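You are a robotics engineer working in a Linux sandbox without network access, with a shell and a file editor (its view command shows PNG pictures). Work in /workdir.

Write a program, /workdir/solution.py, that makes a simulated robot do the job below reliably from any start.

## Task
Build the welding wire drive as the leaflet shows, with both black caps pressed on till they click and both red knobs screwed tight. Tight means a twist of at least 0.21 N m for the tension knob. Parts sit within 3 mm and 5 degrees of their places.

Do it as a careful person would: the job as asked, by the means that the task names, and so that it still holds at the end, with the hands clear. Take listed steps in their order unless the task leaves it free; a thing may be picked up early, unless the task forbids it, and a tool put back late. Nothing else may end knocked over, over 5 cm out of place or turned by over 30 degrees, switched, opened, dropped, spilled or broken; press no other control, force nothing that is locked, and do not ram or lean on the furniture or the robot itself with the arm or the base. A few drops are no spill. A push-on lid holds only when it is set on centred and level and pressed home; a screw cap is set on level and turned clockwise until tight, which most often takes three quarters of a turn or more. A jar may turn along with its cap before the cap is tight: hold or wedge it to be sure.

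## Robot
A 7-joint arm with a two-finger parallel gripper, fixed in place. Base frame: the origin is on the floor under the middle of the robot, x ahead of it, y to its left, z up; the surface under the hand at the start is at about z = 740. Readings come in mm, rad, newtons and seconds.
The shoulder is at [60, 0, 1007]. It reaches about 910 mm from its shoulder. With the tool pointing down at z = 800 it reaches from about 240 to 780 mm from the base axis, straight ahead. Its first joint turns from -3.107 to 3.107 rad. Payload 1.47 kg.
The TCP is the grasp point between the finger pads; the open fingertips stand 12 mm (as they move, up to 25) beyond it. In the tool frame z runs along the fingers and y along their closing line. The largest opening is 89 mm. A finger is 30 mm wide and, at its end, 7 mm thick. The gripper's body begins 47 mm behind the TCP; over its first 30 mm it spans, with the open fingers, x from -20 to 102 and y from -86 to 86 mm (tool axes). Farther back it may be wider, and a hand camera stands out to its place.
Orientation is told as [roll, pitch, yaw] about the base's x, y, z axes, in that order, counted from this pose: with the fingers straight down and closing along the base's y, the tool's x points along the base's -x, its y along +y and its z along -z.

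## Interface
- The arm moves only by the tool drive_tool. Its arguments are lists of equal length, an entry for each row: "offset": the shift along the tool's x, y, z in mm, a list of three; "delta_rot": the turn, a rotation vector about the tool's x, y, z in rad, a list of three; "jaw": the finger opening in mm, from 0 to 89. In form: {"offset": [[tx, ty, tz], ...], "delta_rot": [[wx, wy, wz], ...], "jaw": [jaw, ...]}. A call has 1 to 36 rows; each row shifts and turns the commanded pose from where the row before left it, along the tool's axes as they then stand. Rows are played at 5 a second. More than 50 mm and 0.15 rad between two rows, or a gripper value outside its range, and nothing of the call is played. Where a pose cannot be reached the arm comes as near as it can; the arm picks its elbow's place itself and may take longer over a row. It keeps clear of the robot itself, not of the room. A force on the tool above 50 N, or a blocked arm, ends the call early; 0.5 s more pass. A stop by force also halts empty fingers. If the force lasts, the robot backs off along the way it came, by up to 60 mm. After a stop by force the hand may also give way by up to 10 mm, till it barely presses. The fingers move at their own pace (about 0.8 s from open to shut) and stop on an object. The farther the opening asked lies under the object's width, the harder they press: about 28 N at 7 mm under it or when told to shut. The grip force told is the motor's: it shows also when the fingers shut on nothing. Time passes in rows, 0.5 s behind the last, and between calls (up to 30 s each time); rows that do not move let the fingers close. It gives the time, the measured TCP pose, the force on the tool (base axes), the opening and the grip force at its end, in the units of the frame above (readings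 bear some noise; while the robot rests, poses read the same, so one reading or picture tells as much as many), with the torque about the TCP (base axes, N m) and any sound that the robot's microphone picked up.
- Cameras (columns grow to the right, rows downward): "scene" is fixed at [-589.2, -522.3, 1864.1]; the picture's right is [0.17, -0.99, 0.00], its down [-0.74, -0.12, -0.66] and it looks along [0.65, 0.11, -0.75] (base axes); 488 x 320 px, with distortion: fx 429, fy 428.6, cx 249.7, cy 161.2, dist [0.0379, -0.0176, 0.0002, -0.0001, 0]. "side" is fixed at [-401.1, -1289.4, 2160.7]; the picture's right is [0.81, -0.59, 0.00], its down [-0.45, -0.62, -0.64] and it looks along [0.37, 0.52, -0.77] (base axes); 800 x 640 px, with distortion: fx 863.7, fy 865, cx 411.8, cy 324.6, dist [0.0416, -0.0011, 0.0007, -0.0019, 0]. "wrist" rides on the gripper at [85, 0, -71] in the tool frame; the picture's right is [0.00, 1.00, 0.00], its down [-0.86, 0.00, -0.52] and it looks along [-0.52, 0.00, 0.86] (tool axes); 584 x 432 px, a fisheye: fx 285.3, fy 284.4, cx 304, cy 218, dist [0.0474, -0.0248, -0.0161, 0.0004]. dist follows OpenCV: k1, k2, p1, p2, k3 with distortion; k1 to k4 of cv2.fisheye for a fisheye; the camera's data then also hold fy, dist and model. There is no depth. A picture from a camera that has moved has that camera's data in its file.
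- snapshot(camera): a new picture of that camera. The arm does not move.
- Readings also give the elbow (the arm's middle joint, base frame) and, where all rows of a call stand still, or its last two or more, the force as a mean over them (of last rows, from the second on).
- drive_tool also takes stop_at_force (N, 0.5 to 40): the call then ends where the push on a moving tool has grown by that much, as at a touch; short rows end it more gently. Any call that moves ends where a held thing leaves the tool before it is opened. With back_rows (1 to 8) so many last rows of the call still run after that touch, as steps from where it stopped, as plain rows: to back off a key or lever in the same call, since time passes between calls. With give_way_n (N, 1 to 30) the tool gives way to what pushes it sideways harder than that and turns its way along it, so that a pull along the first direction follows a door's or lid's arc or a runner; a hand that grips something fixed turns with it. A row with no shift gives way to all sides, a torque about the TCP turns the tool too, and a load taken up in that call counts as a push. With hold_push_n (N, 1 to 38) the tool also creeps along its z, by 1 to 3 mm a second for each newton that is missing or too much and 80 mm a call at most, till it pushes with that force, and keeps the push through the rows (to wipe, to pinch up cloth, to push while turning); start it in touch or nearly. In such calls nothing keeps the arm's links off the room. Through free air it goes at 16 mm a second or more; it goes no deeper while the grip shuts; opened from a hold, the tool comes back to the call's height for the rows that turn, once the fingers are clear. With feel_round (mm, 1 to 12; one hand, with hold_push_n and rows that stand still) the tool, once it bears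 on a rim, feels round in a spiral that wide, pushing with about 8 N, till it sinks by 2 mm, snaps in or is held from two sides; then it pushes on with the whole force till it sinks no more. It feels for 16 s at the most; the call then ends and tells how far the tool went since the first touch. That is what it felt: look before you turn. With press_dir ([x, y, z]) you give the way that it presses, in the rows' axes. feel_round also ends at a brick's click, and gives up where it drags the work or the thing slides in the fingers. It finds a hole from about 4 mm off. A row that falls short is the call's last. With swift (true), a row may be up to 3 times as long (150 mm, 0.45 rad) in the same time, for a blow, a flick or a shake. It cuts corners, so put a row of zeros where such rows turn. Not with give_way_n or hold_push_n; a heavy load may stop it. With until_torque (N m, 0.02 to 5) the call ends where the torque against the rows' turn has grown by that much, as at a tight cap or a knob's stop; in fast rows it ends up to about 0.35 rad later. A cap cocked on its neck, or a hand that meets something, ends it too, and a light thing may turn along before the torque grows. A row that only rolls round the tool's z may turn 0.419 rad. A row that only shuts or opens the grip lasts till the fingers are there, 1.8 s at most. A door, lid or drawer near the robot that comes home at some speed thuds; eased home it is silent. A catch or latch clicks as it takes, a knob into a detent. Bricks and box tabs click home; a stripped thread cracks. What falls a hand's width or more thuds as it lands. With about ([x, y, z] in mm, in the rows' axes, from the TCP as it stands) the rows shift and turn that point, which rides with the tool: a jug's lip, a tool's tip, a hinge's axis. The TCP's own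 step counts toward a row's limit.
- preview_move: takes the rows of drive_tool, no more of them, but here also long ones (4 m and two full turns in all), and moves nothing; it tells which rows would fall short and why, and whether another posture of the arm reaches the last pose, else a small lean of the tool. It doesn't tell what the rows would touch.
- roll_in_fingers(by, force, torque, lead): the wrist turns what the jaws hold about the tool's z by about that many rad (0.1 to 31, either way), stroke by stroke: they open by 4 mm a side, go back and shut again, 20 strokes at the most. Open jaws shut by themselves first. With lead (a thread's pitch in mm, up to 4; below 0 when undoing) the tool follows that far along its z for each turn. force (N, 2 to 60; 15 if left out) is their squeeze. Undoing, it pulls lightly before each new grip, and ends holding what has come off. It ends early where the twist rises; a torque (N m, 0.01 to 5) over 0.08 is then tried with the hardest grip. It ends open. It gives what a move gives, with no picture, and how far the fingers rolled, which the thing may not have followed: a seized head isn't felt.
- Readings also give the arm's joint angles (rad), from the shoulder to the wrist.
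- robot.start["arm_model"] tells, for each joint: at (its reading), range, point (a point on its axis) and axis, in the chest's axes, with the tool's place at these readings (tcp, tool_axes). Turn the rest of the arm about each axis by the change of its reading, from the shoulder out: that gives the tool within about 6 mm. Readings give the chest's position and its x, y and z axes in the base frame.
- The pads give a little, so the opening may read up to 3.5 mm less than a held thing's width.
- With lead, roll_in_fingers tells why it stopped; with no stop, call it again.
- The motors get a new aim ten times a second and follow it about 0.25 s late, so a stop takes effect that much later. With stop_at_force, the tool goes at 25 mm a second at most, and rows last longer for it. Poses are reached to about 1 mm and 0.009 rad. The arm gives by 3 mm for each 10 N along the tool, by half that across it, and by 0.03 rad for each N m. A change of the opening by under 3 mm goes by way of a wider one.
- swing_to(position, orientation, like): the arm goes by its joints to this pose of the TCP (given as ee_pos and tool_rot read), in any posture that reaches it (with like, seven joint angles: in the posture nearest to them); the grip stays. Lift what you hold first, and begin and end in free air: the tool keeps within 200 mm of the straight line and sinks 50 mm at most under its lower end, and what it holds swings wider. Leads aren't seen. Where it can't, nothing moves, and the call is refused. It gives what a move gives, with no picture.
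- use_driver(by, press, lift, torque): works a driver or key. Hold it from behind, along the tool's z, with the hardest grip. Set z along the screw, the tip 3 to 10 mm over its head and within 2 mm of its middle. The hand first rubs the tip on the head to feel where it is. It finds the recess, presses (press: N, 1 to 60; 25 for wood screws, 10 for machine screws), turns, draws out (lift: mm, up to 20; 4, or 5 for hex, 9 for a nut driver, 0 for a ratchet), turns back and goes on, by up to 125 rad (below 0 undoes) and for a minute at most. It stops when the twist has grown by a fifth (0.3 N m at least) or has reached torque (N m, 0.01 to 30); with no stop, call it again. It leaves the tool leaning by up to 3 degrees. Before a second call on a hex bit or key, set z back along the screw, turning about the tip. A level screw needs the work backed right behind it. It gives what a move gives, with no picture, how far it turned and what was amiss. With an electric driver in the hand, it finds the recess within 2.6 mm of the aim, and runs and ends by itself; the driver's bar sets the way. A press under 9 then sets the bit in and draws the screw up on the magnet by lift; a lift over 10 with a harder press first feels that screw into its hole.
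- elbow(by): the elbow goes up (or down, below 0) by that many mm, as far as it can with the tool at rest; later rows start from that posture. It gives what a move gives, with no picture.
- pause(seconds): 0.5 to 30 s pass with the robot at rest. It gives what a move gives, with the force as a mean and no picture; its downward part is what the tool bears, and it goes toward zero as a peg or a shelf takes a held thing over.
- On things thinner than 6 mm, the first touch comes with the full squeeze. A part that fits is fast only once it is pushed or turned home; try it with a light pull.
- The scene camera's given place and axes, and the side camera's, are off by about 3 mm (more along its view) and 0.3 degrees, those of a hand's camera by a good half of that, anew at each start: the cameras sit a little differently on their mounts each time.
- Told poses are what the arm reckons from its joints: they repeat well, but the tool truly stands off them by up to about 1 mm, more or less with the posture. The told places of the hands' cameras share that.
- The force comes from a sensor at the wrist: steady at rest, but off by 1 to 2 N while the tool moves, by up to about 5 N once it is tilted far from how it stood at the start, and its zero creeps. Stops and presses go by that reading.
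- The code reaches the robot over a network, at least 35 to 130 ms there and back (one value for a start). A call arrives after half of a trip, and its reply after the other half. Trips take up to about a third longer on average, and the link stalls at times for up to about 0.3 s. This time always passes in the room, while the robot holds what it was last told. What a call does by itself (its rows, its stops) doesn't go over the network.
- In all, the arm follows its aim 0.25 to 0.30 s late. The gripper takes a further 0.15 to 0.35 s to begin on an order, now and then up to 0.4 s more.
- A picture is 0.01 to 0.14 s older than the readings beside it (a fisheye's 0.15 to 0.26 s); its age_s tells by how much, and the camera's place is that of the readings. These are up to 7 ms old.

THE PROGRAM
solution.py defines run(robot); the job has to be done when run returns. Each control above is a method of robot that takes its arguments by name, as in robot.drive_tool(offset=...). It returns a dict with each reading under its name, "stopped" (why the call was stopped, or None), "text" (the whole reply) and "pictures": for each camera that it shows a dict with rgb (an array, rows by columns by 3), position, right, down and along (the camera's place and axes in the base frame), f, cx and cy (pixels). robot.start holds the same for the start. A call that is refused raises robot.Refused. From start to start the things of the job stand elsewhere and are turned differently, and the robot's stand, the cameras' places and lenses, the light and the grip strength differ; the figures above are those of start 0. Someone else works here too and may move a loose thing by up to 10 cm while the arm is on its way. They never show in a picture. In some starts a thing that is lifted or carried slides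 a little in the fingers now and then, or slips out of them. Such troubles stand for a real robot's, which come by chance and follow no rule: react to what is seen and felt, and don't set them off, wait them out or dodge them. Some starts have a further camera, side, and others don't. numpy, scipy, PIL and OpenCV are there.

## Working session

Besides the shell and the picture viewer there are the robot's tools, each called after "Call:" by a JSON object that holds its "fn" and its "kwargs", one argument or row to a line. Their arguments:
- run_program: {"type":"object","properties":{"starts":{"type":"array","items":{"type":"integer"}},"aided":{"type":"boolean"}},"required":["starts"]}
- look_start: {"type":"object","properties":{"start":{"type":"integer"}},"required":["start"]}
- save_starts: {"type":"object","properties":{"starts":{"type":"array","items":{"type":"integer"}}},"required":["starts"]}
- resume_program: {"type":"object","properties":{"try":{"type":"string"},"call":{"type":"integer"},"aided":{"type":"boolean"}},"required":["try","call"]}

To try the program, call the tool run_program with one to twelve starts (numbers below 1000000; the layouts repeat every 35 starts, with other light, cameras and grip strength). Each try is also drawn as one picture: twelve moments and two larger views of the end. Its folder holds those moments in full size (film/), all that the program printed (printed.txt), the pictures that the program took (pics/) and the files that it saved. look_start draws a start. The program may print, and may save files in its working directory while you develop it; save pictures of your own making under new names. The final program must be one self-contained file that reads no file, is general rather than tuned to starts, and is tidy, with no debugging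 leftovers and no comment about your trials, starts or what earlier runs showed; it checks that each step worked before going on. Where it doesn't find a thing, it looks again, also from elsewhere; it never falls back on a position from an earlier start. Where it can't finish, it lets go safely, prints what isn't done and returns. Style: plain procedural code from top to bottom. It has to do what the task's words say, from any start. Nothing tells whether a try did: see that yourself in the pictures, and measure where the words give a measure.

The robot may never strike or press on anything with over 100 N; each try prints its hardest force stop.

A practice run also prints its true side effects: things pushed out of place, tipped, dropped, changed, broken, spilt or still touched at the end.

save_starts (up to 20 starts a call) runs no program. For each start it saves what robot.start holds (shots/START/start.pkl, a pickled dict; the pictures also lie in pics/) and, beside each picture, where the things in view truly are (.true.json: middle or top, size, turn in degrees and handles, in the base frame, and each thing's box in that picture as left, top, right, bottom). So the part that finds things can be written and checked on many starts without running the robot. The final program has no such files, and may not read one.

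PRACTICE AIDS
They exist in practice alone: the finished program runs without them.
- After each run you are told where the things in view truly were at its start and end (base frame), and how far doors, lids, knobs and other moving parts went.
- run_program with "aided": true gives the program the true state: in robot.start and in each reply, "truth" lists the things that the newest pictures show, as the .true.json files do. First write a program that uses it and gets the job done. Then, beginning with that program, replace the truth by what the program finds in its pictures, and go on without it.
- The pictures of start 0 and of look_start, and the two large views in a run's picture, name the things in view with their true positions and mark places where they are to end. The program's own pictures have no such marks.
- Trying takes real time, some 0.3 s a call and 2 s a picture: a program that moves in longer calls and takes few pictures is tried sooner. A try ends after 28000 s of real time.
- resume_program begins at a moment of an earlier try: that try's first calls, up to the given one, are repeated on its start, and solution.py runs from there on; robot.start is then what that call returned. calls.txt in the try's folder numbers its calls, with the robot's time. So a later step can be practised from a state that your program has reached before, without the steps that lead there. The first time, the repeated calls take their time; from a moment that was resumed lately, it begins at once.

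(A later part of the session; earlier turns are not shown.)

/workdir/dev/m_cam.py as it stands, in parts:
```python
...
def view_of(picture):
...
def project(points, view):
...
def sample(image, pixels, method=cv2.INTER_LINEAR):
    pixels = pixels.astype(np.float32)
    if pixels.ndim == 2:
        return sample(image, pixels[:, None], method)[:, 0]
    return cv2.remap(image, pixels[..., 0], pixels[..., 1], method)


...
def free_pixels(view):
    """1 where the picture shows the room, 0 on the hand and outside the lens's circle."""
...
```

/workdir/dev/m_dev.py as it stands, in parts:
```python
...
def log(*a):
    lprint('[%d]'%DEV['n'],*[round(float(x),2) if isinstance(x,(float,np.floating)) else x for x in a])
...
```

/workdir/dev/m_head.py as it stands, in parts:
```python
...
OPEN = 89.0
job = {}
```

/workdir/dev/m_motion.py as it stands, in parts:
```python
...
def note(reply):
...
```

```bash
cd /workdir && cat dev/m_head.py dev/m_dev.py dev/m_motion.py
```

```text
import cv2
import numpy as np
from scipy.ndimage import gaussian_filter1d
from scipy.spatial.transform import Rotation

UP = np.array([0.0, 0.0, 1.0])
DOWN = np.diag([1.0, -1.0, -1.0])
TOOL_ZERO = np.diag([-1.0, 1.0, -1.0])
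CAMERA = np.array([85.0, 0.0, -71.0])
SIGHT = np.array([-0.517, 0.0, 0.856])
OPEN = 89.0
job = {}

import pickle, time, sys
np.set_printoptions(precision=2,suppress=True,linewidth=200)
LOGF=open('log.txt','w')
def lprint(*a): print(*a,file=LOGF,flush=True)
DEV={'n':0,'pics':[],'v':1}
def log(*a):
    lprint('[%d]'%DEV['n'],*[round(float(x),2) if isinstance(x,(float,np.floating)) else x for x in a])
KNOWN=('time','ee_pos','tool_rot','contact_force','ft_torque','grip_width','gripper_force','joint','elbow','chest','mean force')
def trace(r):
    DEV['n']+=1
    extra=[l for l in r['text'].split('\n') if not l.startswith(KNOWN)]
    extra=[l.replace("the force on the tool changed by as much as was asked; the commanded pose now lies on the row's line, as far along as the tool got",'touch') for l in extra]
    f=sys._getframe(2);names=[]
    while f and f.f_code.co_name!='run' and len(names)<4: names.append(f.f_code.co_name);f=f.f_back
    lprint('   .',DEV['n'],r['time'],'<'.join(n for n in names if n not in('play','move')),r['ee_pos'],'F',r['contact_force'],'T',r['ft_torque'],'w',r['grip_width'],r['gripper_force'],'q',np.array(r['joint angles']).round(1).tolist(),*extra)
def keep(p):
    DEV['n']+=1
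    f=sys._getframe(2)
    DEV['pics'].append(dict(n=DEV['n'],tag=f.f_code.co_name,pic={k:v for k,v in p.items() if k!='rgb'},png=cv2.imencode('.png',np.asarray(p['rgb']))[1],pose=job['pose'].copy(),w=job['reply']['grip_width'],mount=job['mount'].copy(),base=np.copy(job.get('base')),kind=job.get('kind'),truth=job['reply'].get('truth')))
def dump():
    pickle.dump(DEV['pics'],open('log.pkl','wb'))

# ---------------------------------------------------------------- poses and motion
# A pose is (x, y, z, heading, lean_x, lean_y): the TCP, the direction of the hand's camera
# side, and the rotation vector by which the fingers lean away from straight down.

def turn(vector):
    return Rotation.from_rotvec(vector).as_matrix()


def turn_z(angle):
    return turn([0.0, 0.0, angle])


def wrap(angle, period=2 * np.pi):
    return (angle + period / 2) % period - period / 2


def bearing(point):
    return np.arctan2(point[1] - job["shoulder"][1], point[0] - job["shoulder"][0])


def radius(point):
    return np.hypot(point[0] - job["shoulder"][0], point[1] - job["shoulder"][1])


def polar(angle, distance, z):
    return np.r_[job["shoulder"][:2] + distance * np.array([np.cos(angle), np.sin(angle)]), z]


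def axes_of(pose):
    return turn([pose[4], pose[5], 0.0]) @ turn_z(pose[3]) @ DOWN


def hand_axes(heading, lean=0.0, toward=0.0):
    """Tool axes with the camera toward heading and the fingertips leaning toward a direction."""
    return turn(lean * np.array([np.sin(toward), -np.cos(toward), 0.0])) @ turn_z(heading) @ DOWN


def pose_of(point, axes):
    """The heading is kept within half a turn of the bearing, as the last joint is."""
    side = np.cross([0.0, 0.0, -1.0], axes[:, 2])
    size = np.linalg.norm(side)
    lean = side * np.arctan2(size, -axes[2, 2]) / max(size, 1e-9)
    x_axis = turn(-lean) @ axes[:, 0]
    heading = bearing(point) + wrap(np.arctan2(x_axis[1], x_axis[0]) - bearing(point))
    return np.r_[point, heading, lean[:2]]


def shifted(pose, shift):
    return pose + np.r_[shift, 0.0, 0.0, 0.0]


def raised(pose, height):
    return shifted(pose, height * UP)


def tip_length(opening):
    """How far the fingertips stand beyond the TCP; the fingers swing on 55 mm links."""
    return np.sqrt(55.0 ** 2 - (opening / 2 - 9.0) ** 2) - 29.9


def reach_left(pose):
    """Millimetres by which the arm could stretch farther at this pose."""
    along = axes_of(pose)[:, 2]
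    outward = turn([pose[4], pose[5], 0.0]) @ turn_z(bearing(pose))[:, 0]
    wrist = pose[:3] - 246.8 * along - 76.0 * outward
    stretch = np.linalg.norm(wrist - job["shoulder"])
    return min(648.8 - stretch, stretch - 130.0)


def note(reply):
    axes = Rotation.from_euler("xyz", reply["tool_rot"]).as_matrix() @ TOOL_ZERO
    job["pose"] = pose_of(np.array(reply["ee_pos"], float), axes)
    job["force"] = np.array(reply.get("mean force", reply["contact_force"]), float)
    job["reply"] = reply
    trace(reply)#DEV
    return reply


def path_between(start, goal, step=40.0, angle=0.13):
    change = goal - start
    count = int(np.ceil(max(np.linalg.norm(change[:3]) / step, np.linalg.norm(change[3:]) / angle, 1)))
    return [start + change * (i + 1) / count for i in range(count)]


def play(poses, jaws=None, **options):
    """Drive through the poses, a row for each; tells whether all rows were played."""
    jaws = [job["jaw"]] * len(poses) if jaws is None else jaws
    for first in range(0, len(poses), 36):
        way = np.array([job["aim"]] + list(poses[first:first + 36]))
        axes = [axes_of(pose) for pose in way]
        reply = note(job["robot"].drive_tool(
            offset=[(a.T @ step[:3]).tolist() for a, step in zip(axes, np.diff(way, axis=0))],
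            delta_rot=[Rotation.from_matrix(a.T @ b).as_rotvec().tolist() for a, b in zip(axes, axes[1:])],
            jaw=[float(jaw) for jaw in jaws[first:first + 36]], **options))
        job["aim"] = way[-1]
        if "row's line" in (reply["stopped"] or "") and "hold_push_n" not in options:
            line = np.vstack([np.linspace(a, b, 400) for a, b in zip(way, way[1:])])
            job["aim"] = line[np.linalg.norm((line - job["pose"]) * [1, 1, 1, 50, 50, 50], axis=1).argmin()]
        elif reply["stopped"]:
            lose_aim()
        elif "hold_push_n" in options:
            job["aim"][2], job["fixes"] = job["pose"][2], 0
        if reply["stopped"]:
            return False
    return True


def lose_aim():
    """Rows count from the commanded pose, which a call has just changed by itself."""
    job["aim"], job["fixes"] = job["pose"].copy(), 0


def move(goal, step=40.0, angle=0.13, rest=0, **options):
    return play(path_between(job["aim"], goal, step, angle) + [goal] * rest, **options)


def fly(*goals, rest=0):
    """Move through free air; the readings there also tell where the commanded pose truly is."""
    poses = [pose for a, b in zip((job["aim"],) + goals, goals) for pose in path_between(a, b)]
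    arrived = play(poses + [goals[-1]] * rest)
    if arrived:
        job["fixes"] += 1
        log('err', (job['pose']-job['aim'])*[1,1,1,1000,1000,1000], job['fixes'])#DEV
        job["aim"] = job["aim"] + (job["pose"] - job["aim"]) / job["fixes"]
    return arrived


def set_jaw(opening):
    job["jaw"] = float(np.clip(opening, 0.0, OPEN))
    play([job["aim"]])
    return job["reply"]["grip_width"]


def swing(goal):
    """Go by the joints into the posture with the elbow up."""
    like = [bearing(goal), 0.0, 0.0, 2.0, 0.0, 1.0, bearing(goal) - goal[3]]
    angles = Rotation.from_matrix(axes_of(goal) @ TOOL_ZERO).as_euler("xyz")
    reply = note(job["robot"].swing_to(position=goal[:3].tolist(), orientation=angles.tolist(),
                                       like=[float(q) for q in like]))
    job["aim"], job["fixes"] = goal.copy(), 20
    if reply["stopped"]:
        lose_aim()
```

```bash
cd /workdir && cat dev/m_cam.py dev/t1.py dev/show.py
```

```text
# ---------------------------------------------------------------- the hand's camera

def mounted(view, mount):
    """The view with the camera's told place put right by a correction of its mount."""
    return dict(view, at=view["told_at"] + view["told_axes"] @ mount[:3],
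                axes=view["told_axes"] @ turn(mount[3:6]), focal=view["told_focal"] * (1 + mount[6]))


def view_of(picture):
    left, _, right = np.linalg.svd(np.stack([picture["right"], picture["down"], picture["along"]], axis=1))
    view = {"told_at": np.array(picture["position"], float), "told_axes": left @ right,
            "told_focal": np.array([picture["f"], picture["fy"]], float),
            "middle": np.array([picture["cx"], picture["cy"]], float), "dist": np.array(picture["dist"], float),
            "rgb": np.asarray(picture["rgb"], np.float32), "pose": job["pose"].copy(),
            "opening": job["reply"]["grip_width"]}
    view = mounted(view, job["mount"])
    view["free"] = free_pixels(view)
    return view


def look():
    picture = job["robot"].snapshot(camera="wrist")["pictures"]["wrist"]
    keep(picture)#DEV
    return view_of(picture)


def project(points, view):
    local = (points - view["at"]) @ view["axes"]
    aside = np.hypot(local[..., 0], local[..., 1]) + 1e-9
    angle = np.arctan2(aside, local[..., 2])
    k, square = view["dist"], np.minimum(angle, 1.25) ** 2
    bent = angle * (1 + square * (k[0] + square * (k[1] + square * (k[2] + square * k[3]))))
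    return local[..., :2] * (bent / aside)[..., None] * view["focal"] + view["middle"]


def rays(pixels, view):
    flat = (pixels - view["middle"]) / view["focal"]
    bent = np.hypot(flat[..., 0], flat[..., 1]) + 1e-9
    k, angle = view["dist"], bent
    for _ in range(8):
        square = np.minimum(angle, 1.25) ** 2
        angle = bent / (1 + square * (k[0] + square * (k[1] + square * (k[2] + square * k[3]))))
    local = np.concatenate([flat * (np.sin(angle) / bent)[..., None], np.cos(angle)[..., None]], axis=-1)
    return local @ view["axes"].T


def sample(image, pixels, method=cv2.INTER_LINEAR):
    pixels = pixels.astype(np.float32)
    if pixels.ndim == 2:
        return sample(image, pixels[:, None], method)[:, 0]
    return cv2.remap(image, pixels[..., 0], pixels[..., 1], method)


def box_points(xs, ys, zs, counts=(2, 2, 2)):
    lines = [np.linspace(*span, count) for span, count in zip((xs, ys, zs), counts)]
    return np.stack(np.meshgrid(*lines), axis=-1).reshape(-1, 3)


def free_pixels(view):
    """1 where the picture shows the room, 0 on the hand and outside the lens's circle."""
    free = np.zeros(view["rgb"].shape[:2], np.uint8)
    cv2.circle(free, tuple(int(c) for c in view["middle"]), int(1.01 * view["focal"][0]), 1, -1)
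    free[:2], free[-2:], free[:, :2], free[:, -2:] = 0, 0, 0, 0
    half, tip = view["opening"] / 2, tip_length(view["opening"])
    boxes = [box_points((-20, 40), (-62, 62), (-62, -56), (2, 7, 2)), box_points((-20, 22), (-86, 86), (-60, -42), (2, 7, 2))]
    for side in (-1, 1):
        boxes.append(box_points((-15.8, 15.8), (side * (half - 0.3), side * (half + 9.5)), (tip - 45, tip + 1), (3, 2, 4)))
        boxes.append(box_points((-16, 18), (side * half, side * (half + 42)), (-60, tip - 39), (3, 3, 3)))
    for corners in boxes:
        pixels = project(corners @ axes_of(view["pose"]).T + view["pose"][:3], view)
        cv2.fillConvexPoly(free, cv2.convexHull(np.round(pixels).astype(np.int32)), 0)
    return free


def edge_profiles(view, points, tangents, span):
    """Edge strength across each projected model edge, in half-pixel steps over +-span pixels."""
    pixels = project(points, view)
    along = project(points + 0.1 * tangents, view) - pixels
    along /= np.linalg.norm(along, axis=1, keepdims=True) + 1e-12
    across = np.c_[along[:, 1], -along[:, 0]]
    steps = np.arange(-span - 1.5, span + 1.51, 0.5)
    line = pixels[:, None] + across[:, None] * steps[None, :, None]
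    colours = sum(sample(view["rgb"], line + k * along[:, None]) for k in (-1, 0, 1)) / 3
    slope = gaussian_filter1d(np.sqrt(colours + 8.0), 1.3, axis=1, order=1)
    free = sample(view["free"], line, cv2.INTER_NEAREST)
    strength = 2 * np.linalg.norm(slope, axis=2) * free
    return pixels, across, steps, strength, free[:, len(steps) // 2] > 0


def find_edges(view, points, tangents, span, least=0.25):
    """For each model edge point: the picture's edge near it, its normal, and whether there is one."""
    pixels, across, steps, strength, free = edge_profiles(view, points, tangents, span)
    before, here, after = strength[:, 2:-4], strength[:, 3:-3], strength[:, 4:-2]
    steps = steps[3:-3]
    peaks = np.where((here >= before) & (here >= after) & (before > 0) & (after > 0), here, 0.0)
    best = (np.arange(len(points)), (np.sqrt(peaks) * np.exp(-0.5 * (steps / span) ** 2)).argmax(axis=1))
    curve = np.minimum(before[best] - 2 * here[best] + after[best], -1e-9)
    shift = steps[best[1]] + 0.5 * np.clip(0.5 * (before[best] - after[best]) / curve, -1, 1)
    return pixels + across * shift[:, None], across, free & (peaks[best] > least), free


def fit_edges(scene, start, spread, spans, least=0.25):
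    """Adjust parameters till model edges lie on picture edges.

    scene(parameters, fixed) lists (view, points, tangents), choosing its points as at the parameters
    `fixed`. The spread holds each parameter near its start. Gives the parameters and the share of
    the visible model edges that were found.
    """
    start, spread = np.array(start, float), np.array(spread, float)
    values, share = start.copy(), 0.0
    for span in spans:
        fixed = values.copy()
        found = [find_edges(view, points, tangents, span, least) for view, points, tangents in scene(fixed, fixed)]

        def misfit(trial):
            return np.concatenate([((project(points, view) - edge) * across).sum(axis=1)[good]
                                   for (view, points, _), (edge, across, good, _) in zip(scene(trial, fixed), found)])

        error = misfit(values)
        slopes = np.stack([(misfit(values + 1e-3 * step) - error) * 1e3 for step in np.diag(spread)], axis=1)
        change = np.zeros(len(values))
        for softness in (0.7, 0.4, 0.25, 0.2):
            weights = 1 / (1 + ((error + slopes @ change) / (softness * span)) ** 2) ** 2
            weighted = slopes.T * weights
            change = -np.linalg.solve(weighted @ slopes + np.eye(len(values)),
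                                      weighted @ error + (values - start) / spread)
        values = values + change * spread
        share = (np.abs(error + slopes @ change) < 0.9).sum() / max(sum(f[3].sum() for f in found), 12)
    return values, share


def rectangle_edges(x, y, length, width, z, step):
    corners = np.array([[-1, -1], [1, -1], [1, 1], [-1, 1], [-1, -1]]) * [length / 2, width / 2] + [x, y]
    rows = []
    for a, b in zip(corners, corners[1:]):
        size = np.linalg.norm(b - a)
        for distance in np.linspace(1.5, size - 1.5, max(int(size / step), 3)):
            rows.append(np.r_[a + (b - a) * distance / size, z, (b - a) / size, 0.0])
    return np.array(rows)


def circle_edges(x, y, size, z, count):
    angles = np.arange(count) * 2 * np.pi / count
    cos, sin = np.cos(angles), np.sin(angles)
    return np.c_[x + size * cos, y + size * sin, np.full(count, z), -sin, cos, np.zeros(count)]


def plate_edges(slots=True):
    """Points and tangents of the plate's outline, label, bolts and slots."""
    outline = rectangle_edges(0, 0, 249.0, 149.3, 0, 7)
    x, y = outline[:, 0], outline[:, 1]
    hidden = ((y > 70) & (x > 40) & (x < 110)) | ((x > 120) & (np.abs(y) < 30))
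    edges = [outline[~hidden], rectangle_edges(-99.95, -57.8, 40.2, 20.3, 0.4, 4)]
    edges += [circle_edges(x, y, 3.9, 0.7, 12) for x, y in ((112.8, -63.9), (112.8, 63.9), (-112.8, 63.9))]
    if slots:
        edges += [rectangle_edges(x, 0, 20.9, 8.8, 0, 2.5) for x in (0, -99.85)]
    return np.vstack(edges)


def on_base(local, base=None):
    base = job["base"] if base is None else base
    return np.asarray(local, float) @ turn_z(base[3]).T + base[:3]


def fit_base(views, base, spread, spans, slots=True):
    """Fit the base's place and heading, and with eleven spreads also the camera's mount."""
    edges = plate_edges(slots)

    def scene(values, _):
        points, tangents = on_base(edges[:, :3], values), edges[:, 3:] @ turn_z(values[3]).T
        return [(mounted(view, values[4:]) if len(values) > 4 else view, points, tangents) for view in views]

    return fit_edges(scene, np.r_[base, job["mount"]][:len(spread)], spread, spans)


def viewpose(c,axes,d): return pose_of(c-axes@(CAMERA+d*SIGHT),axes)
def look():
    r=job["robot"].snapshot(camera="wrist");job['reply']['truth']=r['truth'];keep(r['pictures']['wrist']);return view_of(r['pictures']['wrist'])
def near(name,c):
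    T=[t for t in job['reply']['truth'] if t['name']==name]
    return min(T,key=lambda t:np.linalg.norm(np.array(t['centre'])-c)) if T else None
def tl(t): return t and (t['centre'],t['yaw'],t['tilt'])
def run(robot):
    try: run2(robot)
    finally: dump()
def run2(robot):
    log(time.time())
    job.update(robot=robot,shoulder=np.array([60,0,1007.]),jaw=OPEN,mount=np.zeros(7));note(robot.start);DEV['n']=0
    T=robot.start['truth'];b=T[0];yaw=np.radians(b['yaw'])
    job['base']=np.r_[np.array(b['centre'])-turn_z(yaw)@[12.5,26,7],yaw]
    az=bearing(job['pose'])
    swing(pose_of(polar(az,450,1060),hand_axes(az,.5,az)));look()
    az=bearing(job['base'])
    for k in (-2,-1,0,1,2):
        a=az+k*0.38;fly(pose_of(polar(a,520,1000),hand_axes(a,.54,a)),rest=1);look()
    fly(pose_of(polar(az,450,1000),hand_axes(az,.4,az)))
    views=[]
    for spin,lean,tw in ((0,0.4,0),(-1.9,0,0),(0,-0.25,0),(1.9,0,0)):
        fly(viewpose(job['base'][:3],hand_axes(az+spin,lean,az+tw),215),rest=1);views.append(look())
    v,sh=fit_base(views,job['base'],[5,5,5,.05,2,2,3,.004,.004,.004,.003],(7,4,2,2))
    log('calib',v[:4],v[:4]-job['base'],v[4:7],v[7:]*1000,sh);job['base']=v[:4];job['mount']=v[4:];yaw=v[3]
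    steps=[('wire guide',30,21,(0,0,-9),0,np.pi/2),('wire guide',30,21,(-100,0,-9),0,np.pi/2),('drive pinion',22,12,(0,-42.1,0),26,np.pi/2),
     ('roll gear',22,12,(-45,-20.45,0),36,np.pi/2),('feed roll',40,2.5,(-45,-20.45,10),30,0),
     ('roll cap',27,3,(-45,-20.45,27),36,0),('pressure arm',20,15,(-45,20.5,11.5),34,0)]
    used=[]
    for name,w,ht,seat,entry,ang in steps:
        ii=sorted([i for i,t in enumerate(T) if t['name']==name and i not in used and not t['tilt'] and radius(t['centre'])<695],key=lambda i:radius(T[i]['centre']))
        if not ii: continue
        i=ii[0];used.append(i);t=T[i];job['kind']=name
        log('=====',name)
        for k in range(3):
            c=np.array([*t['centre'][:2],740.]);az=bearing(c);h=az
            if name in('wire guide','pressure arm'): h=az+wrap(np.radians(t['yaw'])+ang-az,np.pi)
            s=on_base(seat);h2=bearing(s)+wrap(yaw+ang-bearing(s),np.pi)
            dx=5*np.sign(np.sin(h2-yaw)) if name=='wire guide' else 0
            A=hand_axes(h);g=pose_of(c+UP*(ht+tip_length(w))-A[:,0]*dx,A)
            job['jaw']=w+14
            up=g.copy();up[2]=875;fly(up,raised(g,40),rest=1);look()
            t2=near(name,c)
            if np.linalg.norm(np.array(t2['centre'])-t['centre'])<2: break
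            log('MOVED',tl(t),tl(t2));t=t2;fly(up)
        if not move(g,stop_at_force=6): log('BLOCKED');fly(up);continue
        set_jaw(w-12);look();log('at grasp',tl(t),tl(near(name,c)))
        hold=axes_of(job['pose']).T@(c-job['pose'][:3]);log('hold',hold-[0,0,t['size'][2]/2]);hold[1]=0
        A=hand_axes(h2);e=pose_of(s-A@hold,A);hov=raised(e,entry-seat[2]+6);up2=hov.copy();up2[2]=875
        ok=fly(up,up2,hov,rest=1);v=look();t2=near(name,job['pose'][:3])
        log('in hand',axes_of(job['pose']).T@(t2['centre']-job['pose'][:3]),tl(t2))
        if not ok or job['reply']['grip_width']<w-4:
            log('DROPPED');job['jaw']=OPEN;fly(raised(job['aim'],80),rest=2);look();log(tl(near(name,job['pose'][:3])));continue
        move(raised(e,-3),stop_at_force=6);log('height over seat',job['pose'][2]-e[2])
        if job['pose'][2]-e[2]>2.5:
            play([job['aim']]*2,hold_push_n=10,feel_round=3);lose_aim();log('height over seat',job['pose'][2]-e[2],job['pose'][:2]-e[:2])
        set_jaw(w+7)
        if 'cap' in name:
            top=pose_of(on_base([seat[0],seat[1],43+tip_length(0)]),A)
            fly(raised(top,8));set_jaw(0);look();log(tl(near(name,s)))
            move(raised(top,-5),stop_at_force=4)
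            for k in range(12):
                move(raised(job['aim'],-1.5));log('press',job['pose'][2]-top[2],job['force'],job['reply'].get('heard'))
                if job['force'][2]>34: break
        a=job['aim'].copy();a[2]=875;fly(a,rest=1);look()
        x=near(name,s);log('result',turn_z(-yaw)@(x['centre']-job['base'][:3]),tl(x))
    log(time.time())
import pickle,sys,cv2,numpy as np,glob
# show.py run n1 n2 ... [crop]
d=glob.glob(f'/workdir/runs/{int(sys.argv[1]):03d}_*')[0]
L=pickle.load(open(d+'/log.pkl','rb'))
a=sys.argv[2:];crop='crop' in a
if not a: print([(l['n'],l['tag']) for l in L]);sys.exit()
ims=[]
for n in a:
    if n=='crop': continue
    l=min(L,key=lambda l:abs(l['n']-int(n)));im=cv2.imdecode(l['png'],1)[:,:,::-1].copy()
    if crop: im=cv2.resize(im[150:350,184:424],None,fx=2,fy=2,interpolation=cv2.INTER_CUBIC)
    cv2.putText(im,str(l['n']),(5,20),0,0.7,(0,0,255),2);ims.append(im)
k=min(3,len(ims))
while len(ims)%k: ims.append(ims[0]*0)
cv2.imwrite('/workdir/v/a.png',np.vstack([np.hstack(ims[i:i+k]) for i in range(0,len(ims),k)]))
```

```bash
cd /workdir && cat > dev/show.py <<'E'
import pickle,sys,cv2,numpy as np,glob
# show.py run start n1 n2 ... [crop] [idx]
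d=f'/workdir/runs/{int(sys.argv[1]):03d}_start{sys.argv[2]}'
L=pickle.load(open(d+'/log.pkl','rb'))
a=sys.argv[3:];crop='crop' in a;idx='idx' in a
if not a: print([(l['n'],l['tag']) for l in L]);sys.exit()
ims=[]
for n in a:
    if n in('crop','idx'): continue
    l=L[int(n)] if idx else min(L,key=lambda l:abs(l['n']-int(n)));im=cv2.imdecode(l['png'],1)[:,:,::-1].copy()
    if crop: im=cv2.resize(im[150:350,184:424],None,fx=2,fy=2,interpolation=cv2.INTER_CUBIC)
    cv2.putText(im,str(l['n']),(5,20),0,0.7,(0,0,255),2);ims.append(im)
k=min(3,len(ims)) if len(ims)!=4 else 2
while len(ims)%k: ims.append(ims[0]*0)
cv2.imwrite('/workdir/v/a.png',np.vstack([np.hstack(ims[i:i+k]) for i in range(0,len(ims),k)]))
E
python3 dev/show.py 10 16 0 1 2 3 4 5 idx
```

```text
(no output)
```

View /workdir/v/a.png

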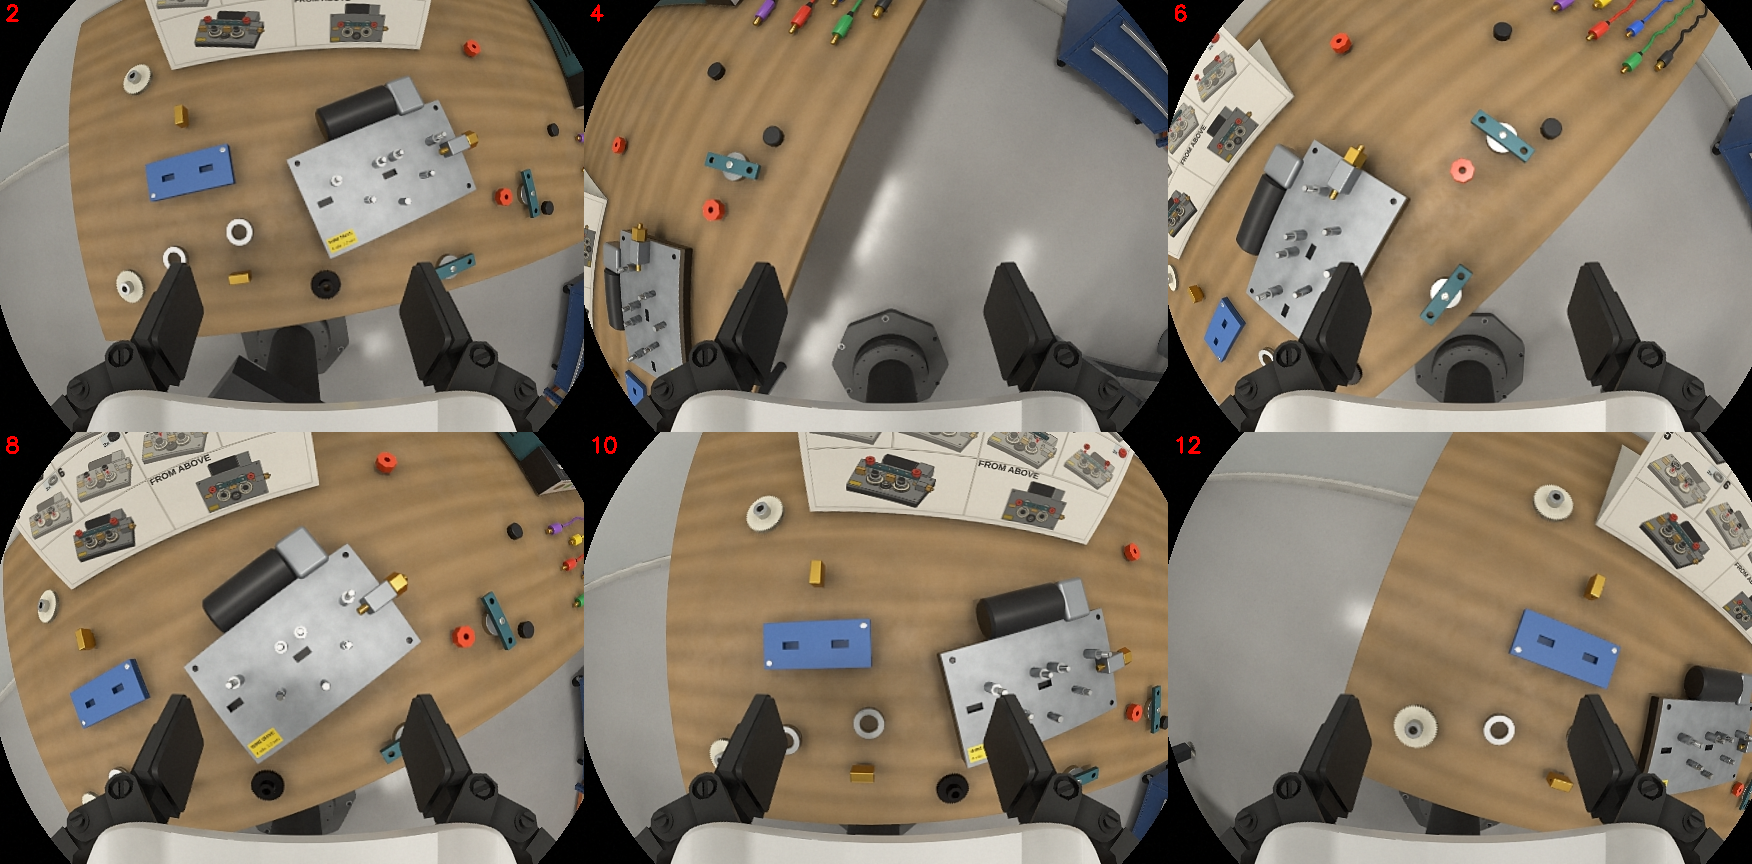

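View /workdir/start0/pics/000_side.png

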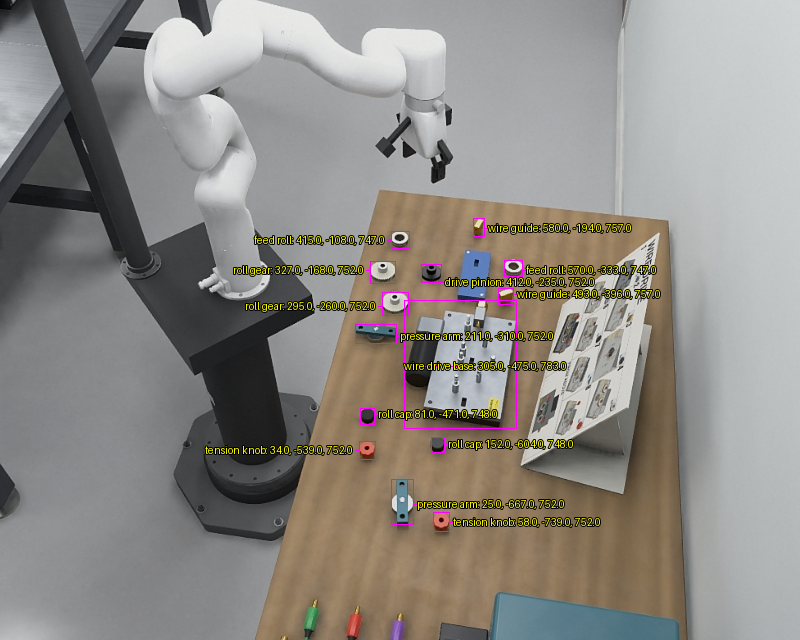

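```bash
cd /workdir && cat > dev/a.py <<'E'
import pickle,cv2,numpy as np,glob
ims=[]
for s in list(range(35))+[46,48,59,39,74,109,3504,3511,70024,700000,700001,700002,700003]:
    im=cv2.imread(glob.glob(f'shots/{s}/pics/*wrist.png')[0]);im=cv2.resize(im,(195,144),interpolation=cv2.INTER_AREA);cv2.putText(im,str(s),(2,12),0,.4,(0,0,255),1);ims.append(im)
cv2.imwrite('v/a.png',np.vstack([np.hstack(ims[i:i+8]) for i in range(0,48,8)]))
E
python3 dev/a.py; python3 -c "
import pickle
L=pickle.load(open('/workdir/runs/010_start24/log.pkl','rb'))
print([(i,l['n'],l['kind']) for i,l in enumerate(L)])
for t in L[3]['truth']: print(t)
"
```

```text
[(0, 2, None), (1, 4, None), (2, 6, None), (3, 8, None), (4, 10, None), (5, 12, None), (6, 15, None), (7, 17, None), (8, 19, None), (9, 21, None), (10, 23, 'wire guide'), (11, 26, 'wire guide'), (12, 28, 'wire guide'), (13, 33, 'wire guide'), (14, 35, 'drive pinion'), (15, 38, 'drive pinion'), (16, 40, 'drive pinion'), (17, 45, 'drive pinion'), (18, 47, 'roll gear'), (19, 50, 'roll gear'), (20, 52, 'roll gear'), (21, 57, 'roll gear'), (22, 59, 'feed roll'), (23, 62, 'feed roll'), (24, 64, 'feed roll'), (25, 69, 'feed roll'), (26, 71, 'roll cap'), (27, 74, 'roll cap'), (28, 76, 'roll cap'), (29, 82, 'roll cap'), (30, 95, 'roll cap'), (31, 97, 'pressure arm'), (32, 100, 'pressure arm'), (33, 102, 'pressure arm'), (34, 107, 'pressure arm')]
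{'name': 'wire drive base', 'centre': [304.0, -371.0, 783.0], 'size': [275.0, 202.0, 86.0], 'yaw': -129.0, 'tilt': 0, 'foot_top_z': [740.0, 826.0]}
{'name': 'drive pinion', 'centre': [419.0, -156.0, 752.0], 'size': [43.0, 43.0, 24.0], 'yaw': -138.0, 'tilt': 0, 'foot_top_z': [740.0, 764.0]}
{'name': 'wire guide', 'centre': [496.0, -28.0, 757.0], 'size': [30.0, 14.0, 34.0], 'yaw': 91.0, 'tilt': 0, 'foot_top_z': [740.0, 774.0]}
{'name': 'roll gear', 'centre': [385.0, -88.0, 752.0], 'size': [55.0, 55.0, 25.0], 'yaw': 57.0, 'tilt': 0, 'foot_top_z': [740.0, 765.0]}
{'name': 'feed roll', 'centre': [493.0, 83.0, 747.0], 'size': [40.0, 40.0, 14.0], 'yaw': 148.0, 'tilt': 0, 'foot_top_z': [740.0, 754.0]}
{'name': 'pressure arm', 'centre': [77.0, -338.0, 752.0], 'size': [86.0, 40.0, 25.0], 'yaw': -122.0, 'tilt': 0, 'foot_top_z': [740.0, 765.0]}
{'name': 'wire guide', 'centre': [516.0, -306.0, 747.0], 'size': [30.0, 14.0, 34.0], 'yaw': 50.0, 'tilt': 90, 'foot_top_z': [740.0, 754.0]}
{'name': 'roll gear', 'centre': [272.0, -165.0, 752.0], 'size': [55.0, 55.0, 25.0], 'yaw': -96.0, 'tilt': 0, 'foot_top_z': [740.0, 765.0]}
{'name': 'feed roll', 'centre': [606.0, -310.0, 747.0], 'size': [40.0, 40.0, 14.0], 'yaw': 69.0, 'tilt': 0, 'foot_top_z': [740.0, 754.0]}
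{'name': 'pressure arm', 'centre': [179.0, -252.0, 752.0], 'size': [86.0, 40.0, 25.0], 'yaw': -98.0, 'tilt': 0, 'foot_top_z': [740.0, 765.0]}
{'name': 'roll cap', 'centre': [-90.0, -543.0, 748.0], 'size': [27.0, 27.0, 16.0], 'yaw': -142.0, 'tilt': 0, 'foot_top_z': [740.0, 756.0]}
{'name': 'tension knob', 'centre': [151.0, -560.0, 752.0], 'size': [30.0, 30.0, 24.0], 'yaw': -103.0, 'tilt': 0, 'foot_top_z': [740.0, 764.0]}
{'name': 'roll cap', 'centre': [109.0, -521.0, 748.0], 'size': [27.0, 27.0, 16.0], 'yaw': -35.0, 'tilt': 0, 'foot_top_z': [740.0, 756.0]}
{'name': 'tension knob', 'centre': [84.0, -571.0, 752.0], 'size': [30.0, 30.0, 24.0], 'yaw': 117.0, 'tilt': 0, 'foot_top_z': [740.0, 764.0]}
{'name': 'leaflet', 'centre': [402.0, -625.0, 873.0], 'size': [420.0, 193.0, 265.0], 'yaw': -133.0, 'tilt': 0, 'foot_top_z': [740.0, 1005.0]}
```

View /workdir/v/a.png

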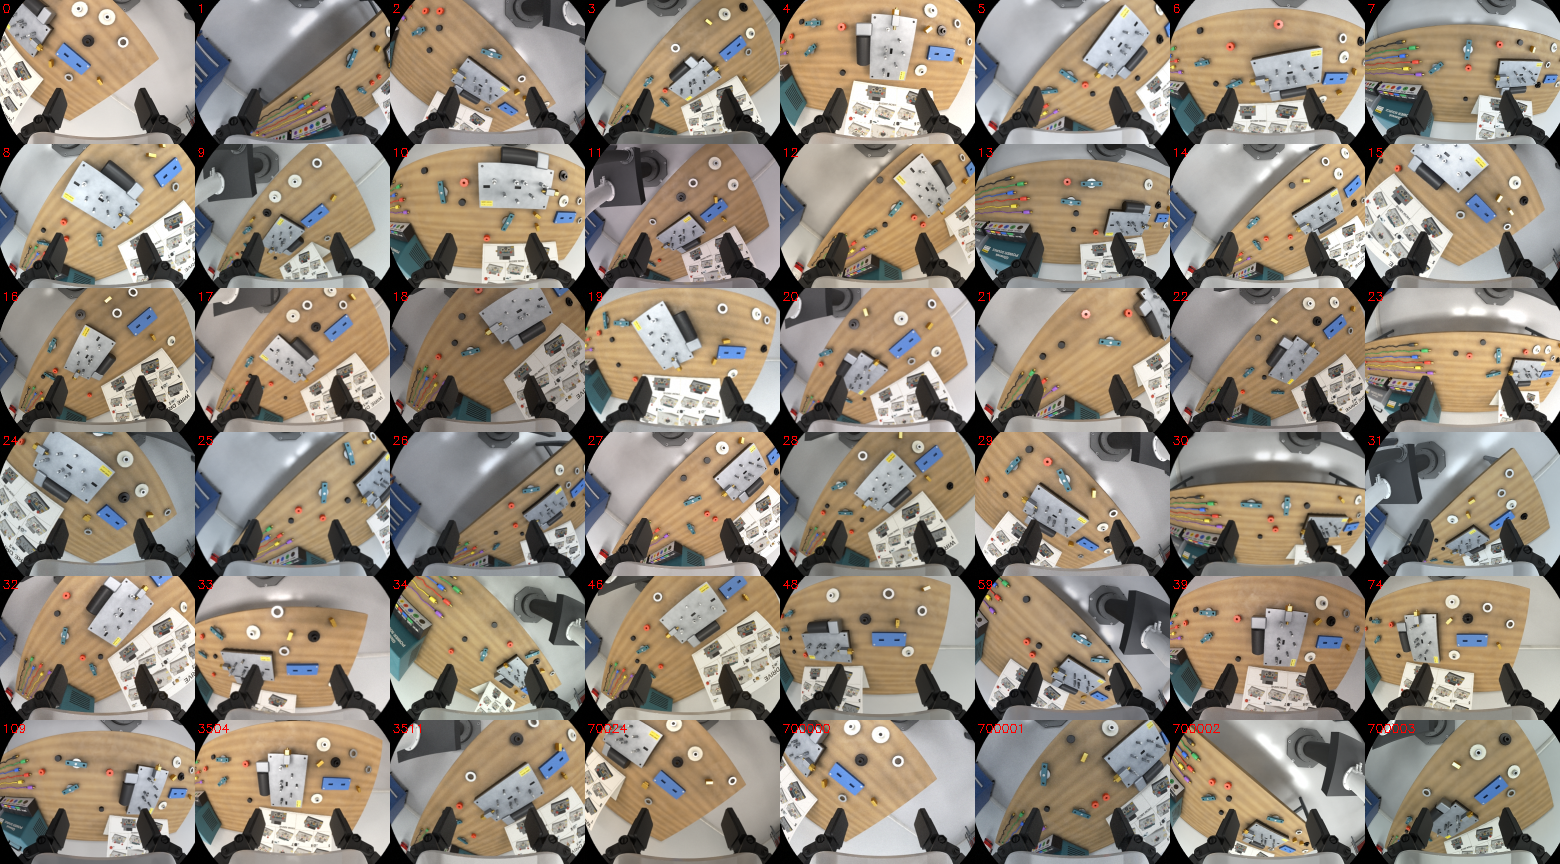

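```bash
cd /workdir && cat > dev/off.py <<'E'
import pickle,glob,os,sys,time,json
for m in 'head motion cam see plan'.split():
    f=f'/workdir/dev/m_{m}.py'
    if os.path.exists(f): exec(compile(open(f).read(),f,'exec'))
np.set_printoptions(precision=2,suppress=True,linewidth=200)
VERB=[0]
def log(*a):
    if VERB[0]: print(*[round(float(x),2) if isinstance(x,(float,np.floating)) else x for x in a])
def trace(r): pass
def keep(p): pass
job.update(shoulder=np.array([60,0,1007.]),jaw=OPEN,mount=np.zeros(7),table=740.,gain=np.ones(3))
def load(run,s): return pickle.load(open(f'/workdir/runs/{run:03d}_start{s}/log.pkl','rb'))
def V(l,mount=None):
    job['pose']=l['pose'];job['reply']={'grip_width':l['w']};job['mount']=l['mount'] if mount is None else mount
    return view_of(dict(l['pic'],rgb=cv2.imdecode(l['png'],1)))
def shot(s):
    st=pickle.load(open(f'/workdir/shots/{s}/start.pkl','rb'));note(st);job['mount']=np.zeros(7)
    T=json.load(open(glob.glob(f'/workdir/shots/{s}/pics/*wrist.true.json')[0]))
    return view_of(st['pictures']['wrist']),T
SHOTS=list(range(35))+[46,48,59,39,74,109,3504,3511,70024,700000,700001,700002,700003]
S10=[9,11,13,16,18,21,24,33]
def sheet(ims,k,name='a'):
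    ims=[np.clip(i if i.ndim==3 else np.dstack([i]*3),0,255).astype(np.uint8) for i in ims]
    while len(ims)%k: ims.append(ims[0]*0)
    cv2.imwrite(f'/workdir/v/{name}.png',np.vstack([np.hstack(ims[i:i+k]) for i in range(0,len(ims),k)])[:,:,::-1])
def crop(v,c,r=40,size=120,im=None):
    p=project(np.array(c,float),v);g=np.linspace(-r,r,size);X,Y=np.meshgrid(g,g)
    return sample(v['rgb'] if im is None else im,np.dstack([X+p[0],Y+p[1]]),cv2.INTER_CUBIC)
E
cat > dev/a.py <<'E'
exec(open('dev/off.py').read())
def woodc(v):
    c=cv2.blur(v['rgb'],(3,3))[v['free']>0]+1;u=np.log(c[:,0]/c[:,1]);w=np.log(c[:,2]/c[:,1])
    m=(u>.08)&(u<.5)&(w<-.2)&(w>-.75)&(c[:,1]>50)
    return np.median(c[m],axis=0),m.mean()
for s in S10[:3]:
    L=load(10,s);print(s,[tuple(woodc(V(l))[0].astype(int).tolist()) for l in L[:20:2]])
ims=[];
for name in ['wire guide','drive pinion','roll gear','feed roll','roll cap','pressure arm','tension knob']:
    row=[]
    for s in SHOTS:
        v,T=shot(s);T=T['things'] if isinstance(T,dict) else T;g=np.array([160,122,80])/woodc(v)[0]
        for t in T:
            if t['name']==name:
                d=np.linalg.norm(t['centre']-v['at']);row.append((d,crop(v,t['centre'],285*(50 if 'arm' in name else 34)/d,100)*g))
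    row.sort(key=lambda x:x[0]);ims+=[r[1] for r in row[:32:2]]
sheet(ims,16)
E
python3 dev/a.py
```

```text
9 [(172, 146, 109), (184, 156, 116), (151, 129, 95), (176, 149, 110), (148, 127, 95), (157, 135, 103), (171, 146, 109), (173, 149, 112), (159, 137, 104), (173, 149, 112)]
11 [(171, 135, 104), (158, 125, 96), (153, 120, 92), (163, 128, 97), (161, 128, 100), (136, 108, 83), (159, 125, 95), (145, 115, 90), (150, 117, 89), (138, 110, 87)]
13 [(161, 136, 103), (143, 122, 92), (133, 113, 86), (151, 127, 95), (132, 112, 85), (165, 140, 107), (145, 124, 94), (146, 125, 97), (154, 131, 100), (165, 140, 108)]
```

View /workdir/v/a.png

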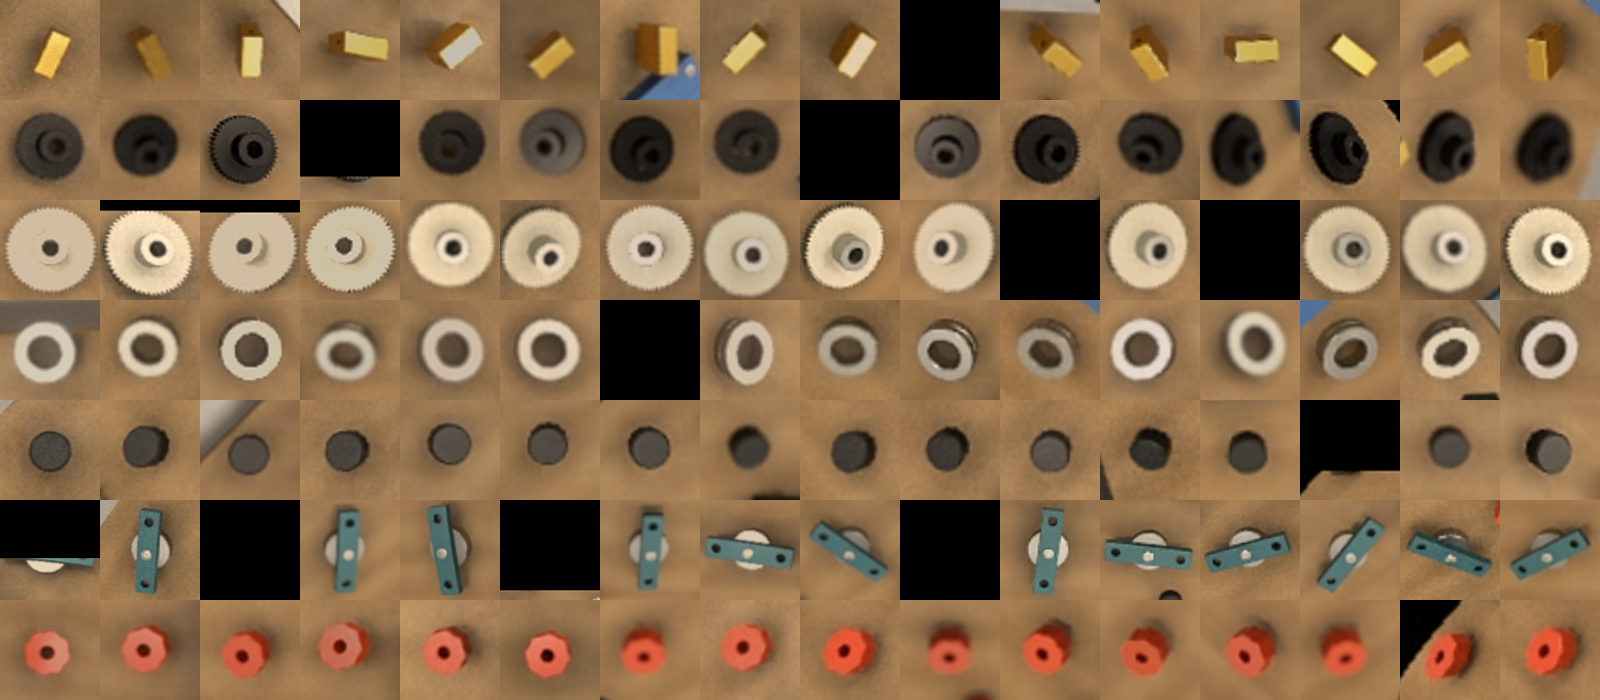

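```bash
cd /workdir && python3 - <<'E'
s=open('dev/m_cam.py').read()
s=s.replace('''    view["free"] = free_pixels(view)
''','''    view["free"] = free_pixels(view)
    view["colours"] = colour_classes(view)
''')
s=s.replace('''def edge_profiles(''','''def colour_classes(view):
    """One colour bit for each free pixel; the table's wood is the reference for cast and brightness."""
    red, green, blue = np.moveaxis(np.log(cv2.GaussianBlur(view["rgb"], (0, 0), 0.6) + 6.0), 2, 0)
    warm, cool = red - green, blue - green
    wood = (view["free"] > 0) & (warm > 0.08) & (warm < 0.45) & (cool < -0.17) & (cool > -0.65) & (green > 4.0)
    if wood.mean() > 0.08:
        job["wood"] = [np.median(channel[wood]) for channel in (warm, cool, green)]
    warm, cool, light = warm - job["wood"][0], cool - job["wood"][1], green - job["wood"][2]
    grey = cool - warm > 0.2
    rules = [(view["free"] == 0, 0), (warm > 0.18 - 0.4 * np.minimum(cool, 0), RED),
             ((cool > 0.56) & (warm < -0.3), BLUE), (warm < -0.38, TEAL), (cool + warm < -0.2, BRASS),
             ((light < -1.0) | (grey & (light < -0.12)), DARK), (grey | (light > 0.4), PALE)]
    return np.select(*zip(*rules), default=WOOD).astype(np.uint8)


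def edge_profiles(''')
open('dev/m_cam.py','w').write(s)
s=open('dev/m_head.py').read()
s=s.replace("job = {}","WOOD, PALE, DARK, BRASS, RED, TEAL, BLUE, ANY = 1, 2, 4, 8, 16, 32, 64, 127\njob = {}")
open('dev/m_head.py','w').write(s)
E
cat >> dev/off.py <<'E'
job['wood']=[.19,-.29,4.9]
PAL=np.zeros((128,3));PAL[1]=(120,90,60);PAL[2]=255;PAL[4]=70;PAL[8]=(255,220,0);PAL[16]=(255,0,0);PAL[32]=(0,200,200);PAL[64]=(0,0,255);PAL[127]=(255,0,255);PAL[10]=(255,255,150)
E
cat > dev/a.py <<'E'
exec(open('dev/off.py').read())
ims=[]
for s,i in ((16,2),(9,3),(21,4),(11,10),(24,16),(33,22)):
    v=V(load(10,s)[i]);ims+=[cv2.resize(x,None,fx=.66,fy=.66,interpolation=cv2.INTER_AREA) for x in (v['rgb'],PAL[v['colours']])]
sheet(ims,4)
E
python3 dev/a.py
```

```text
(no output)
```

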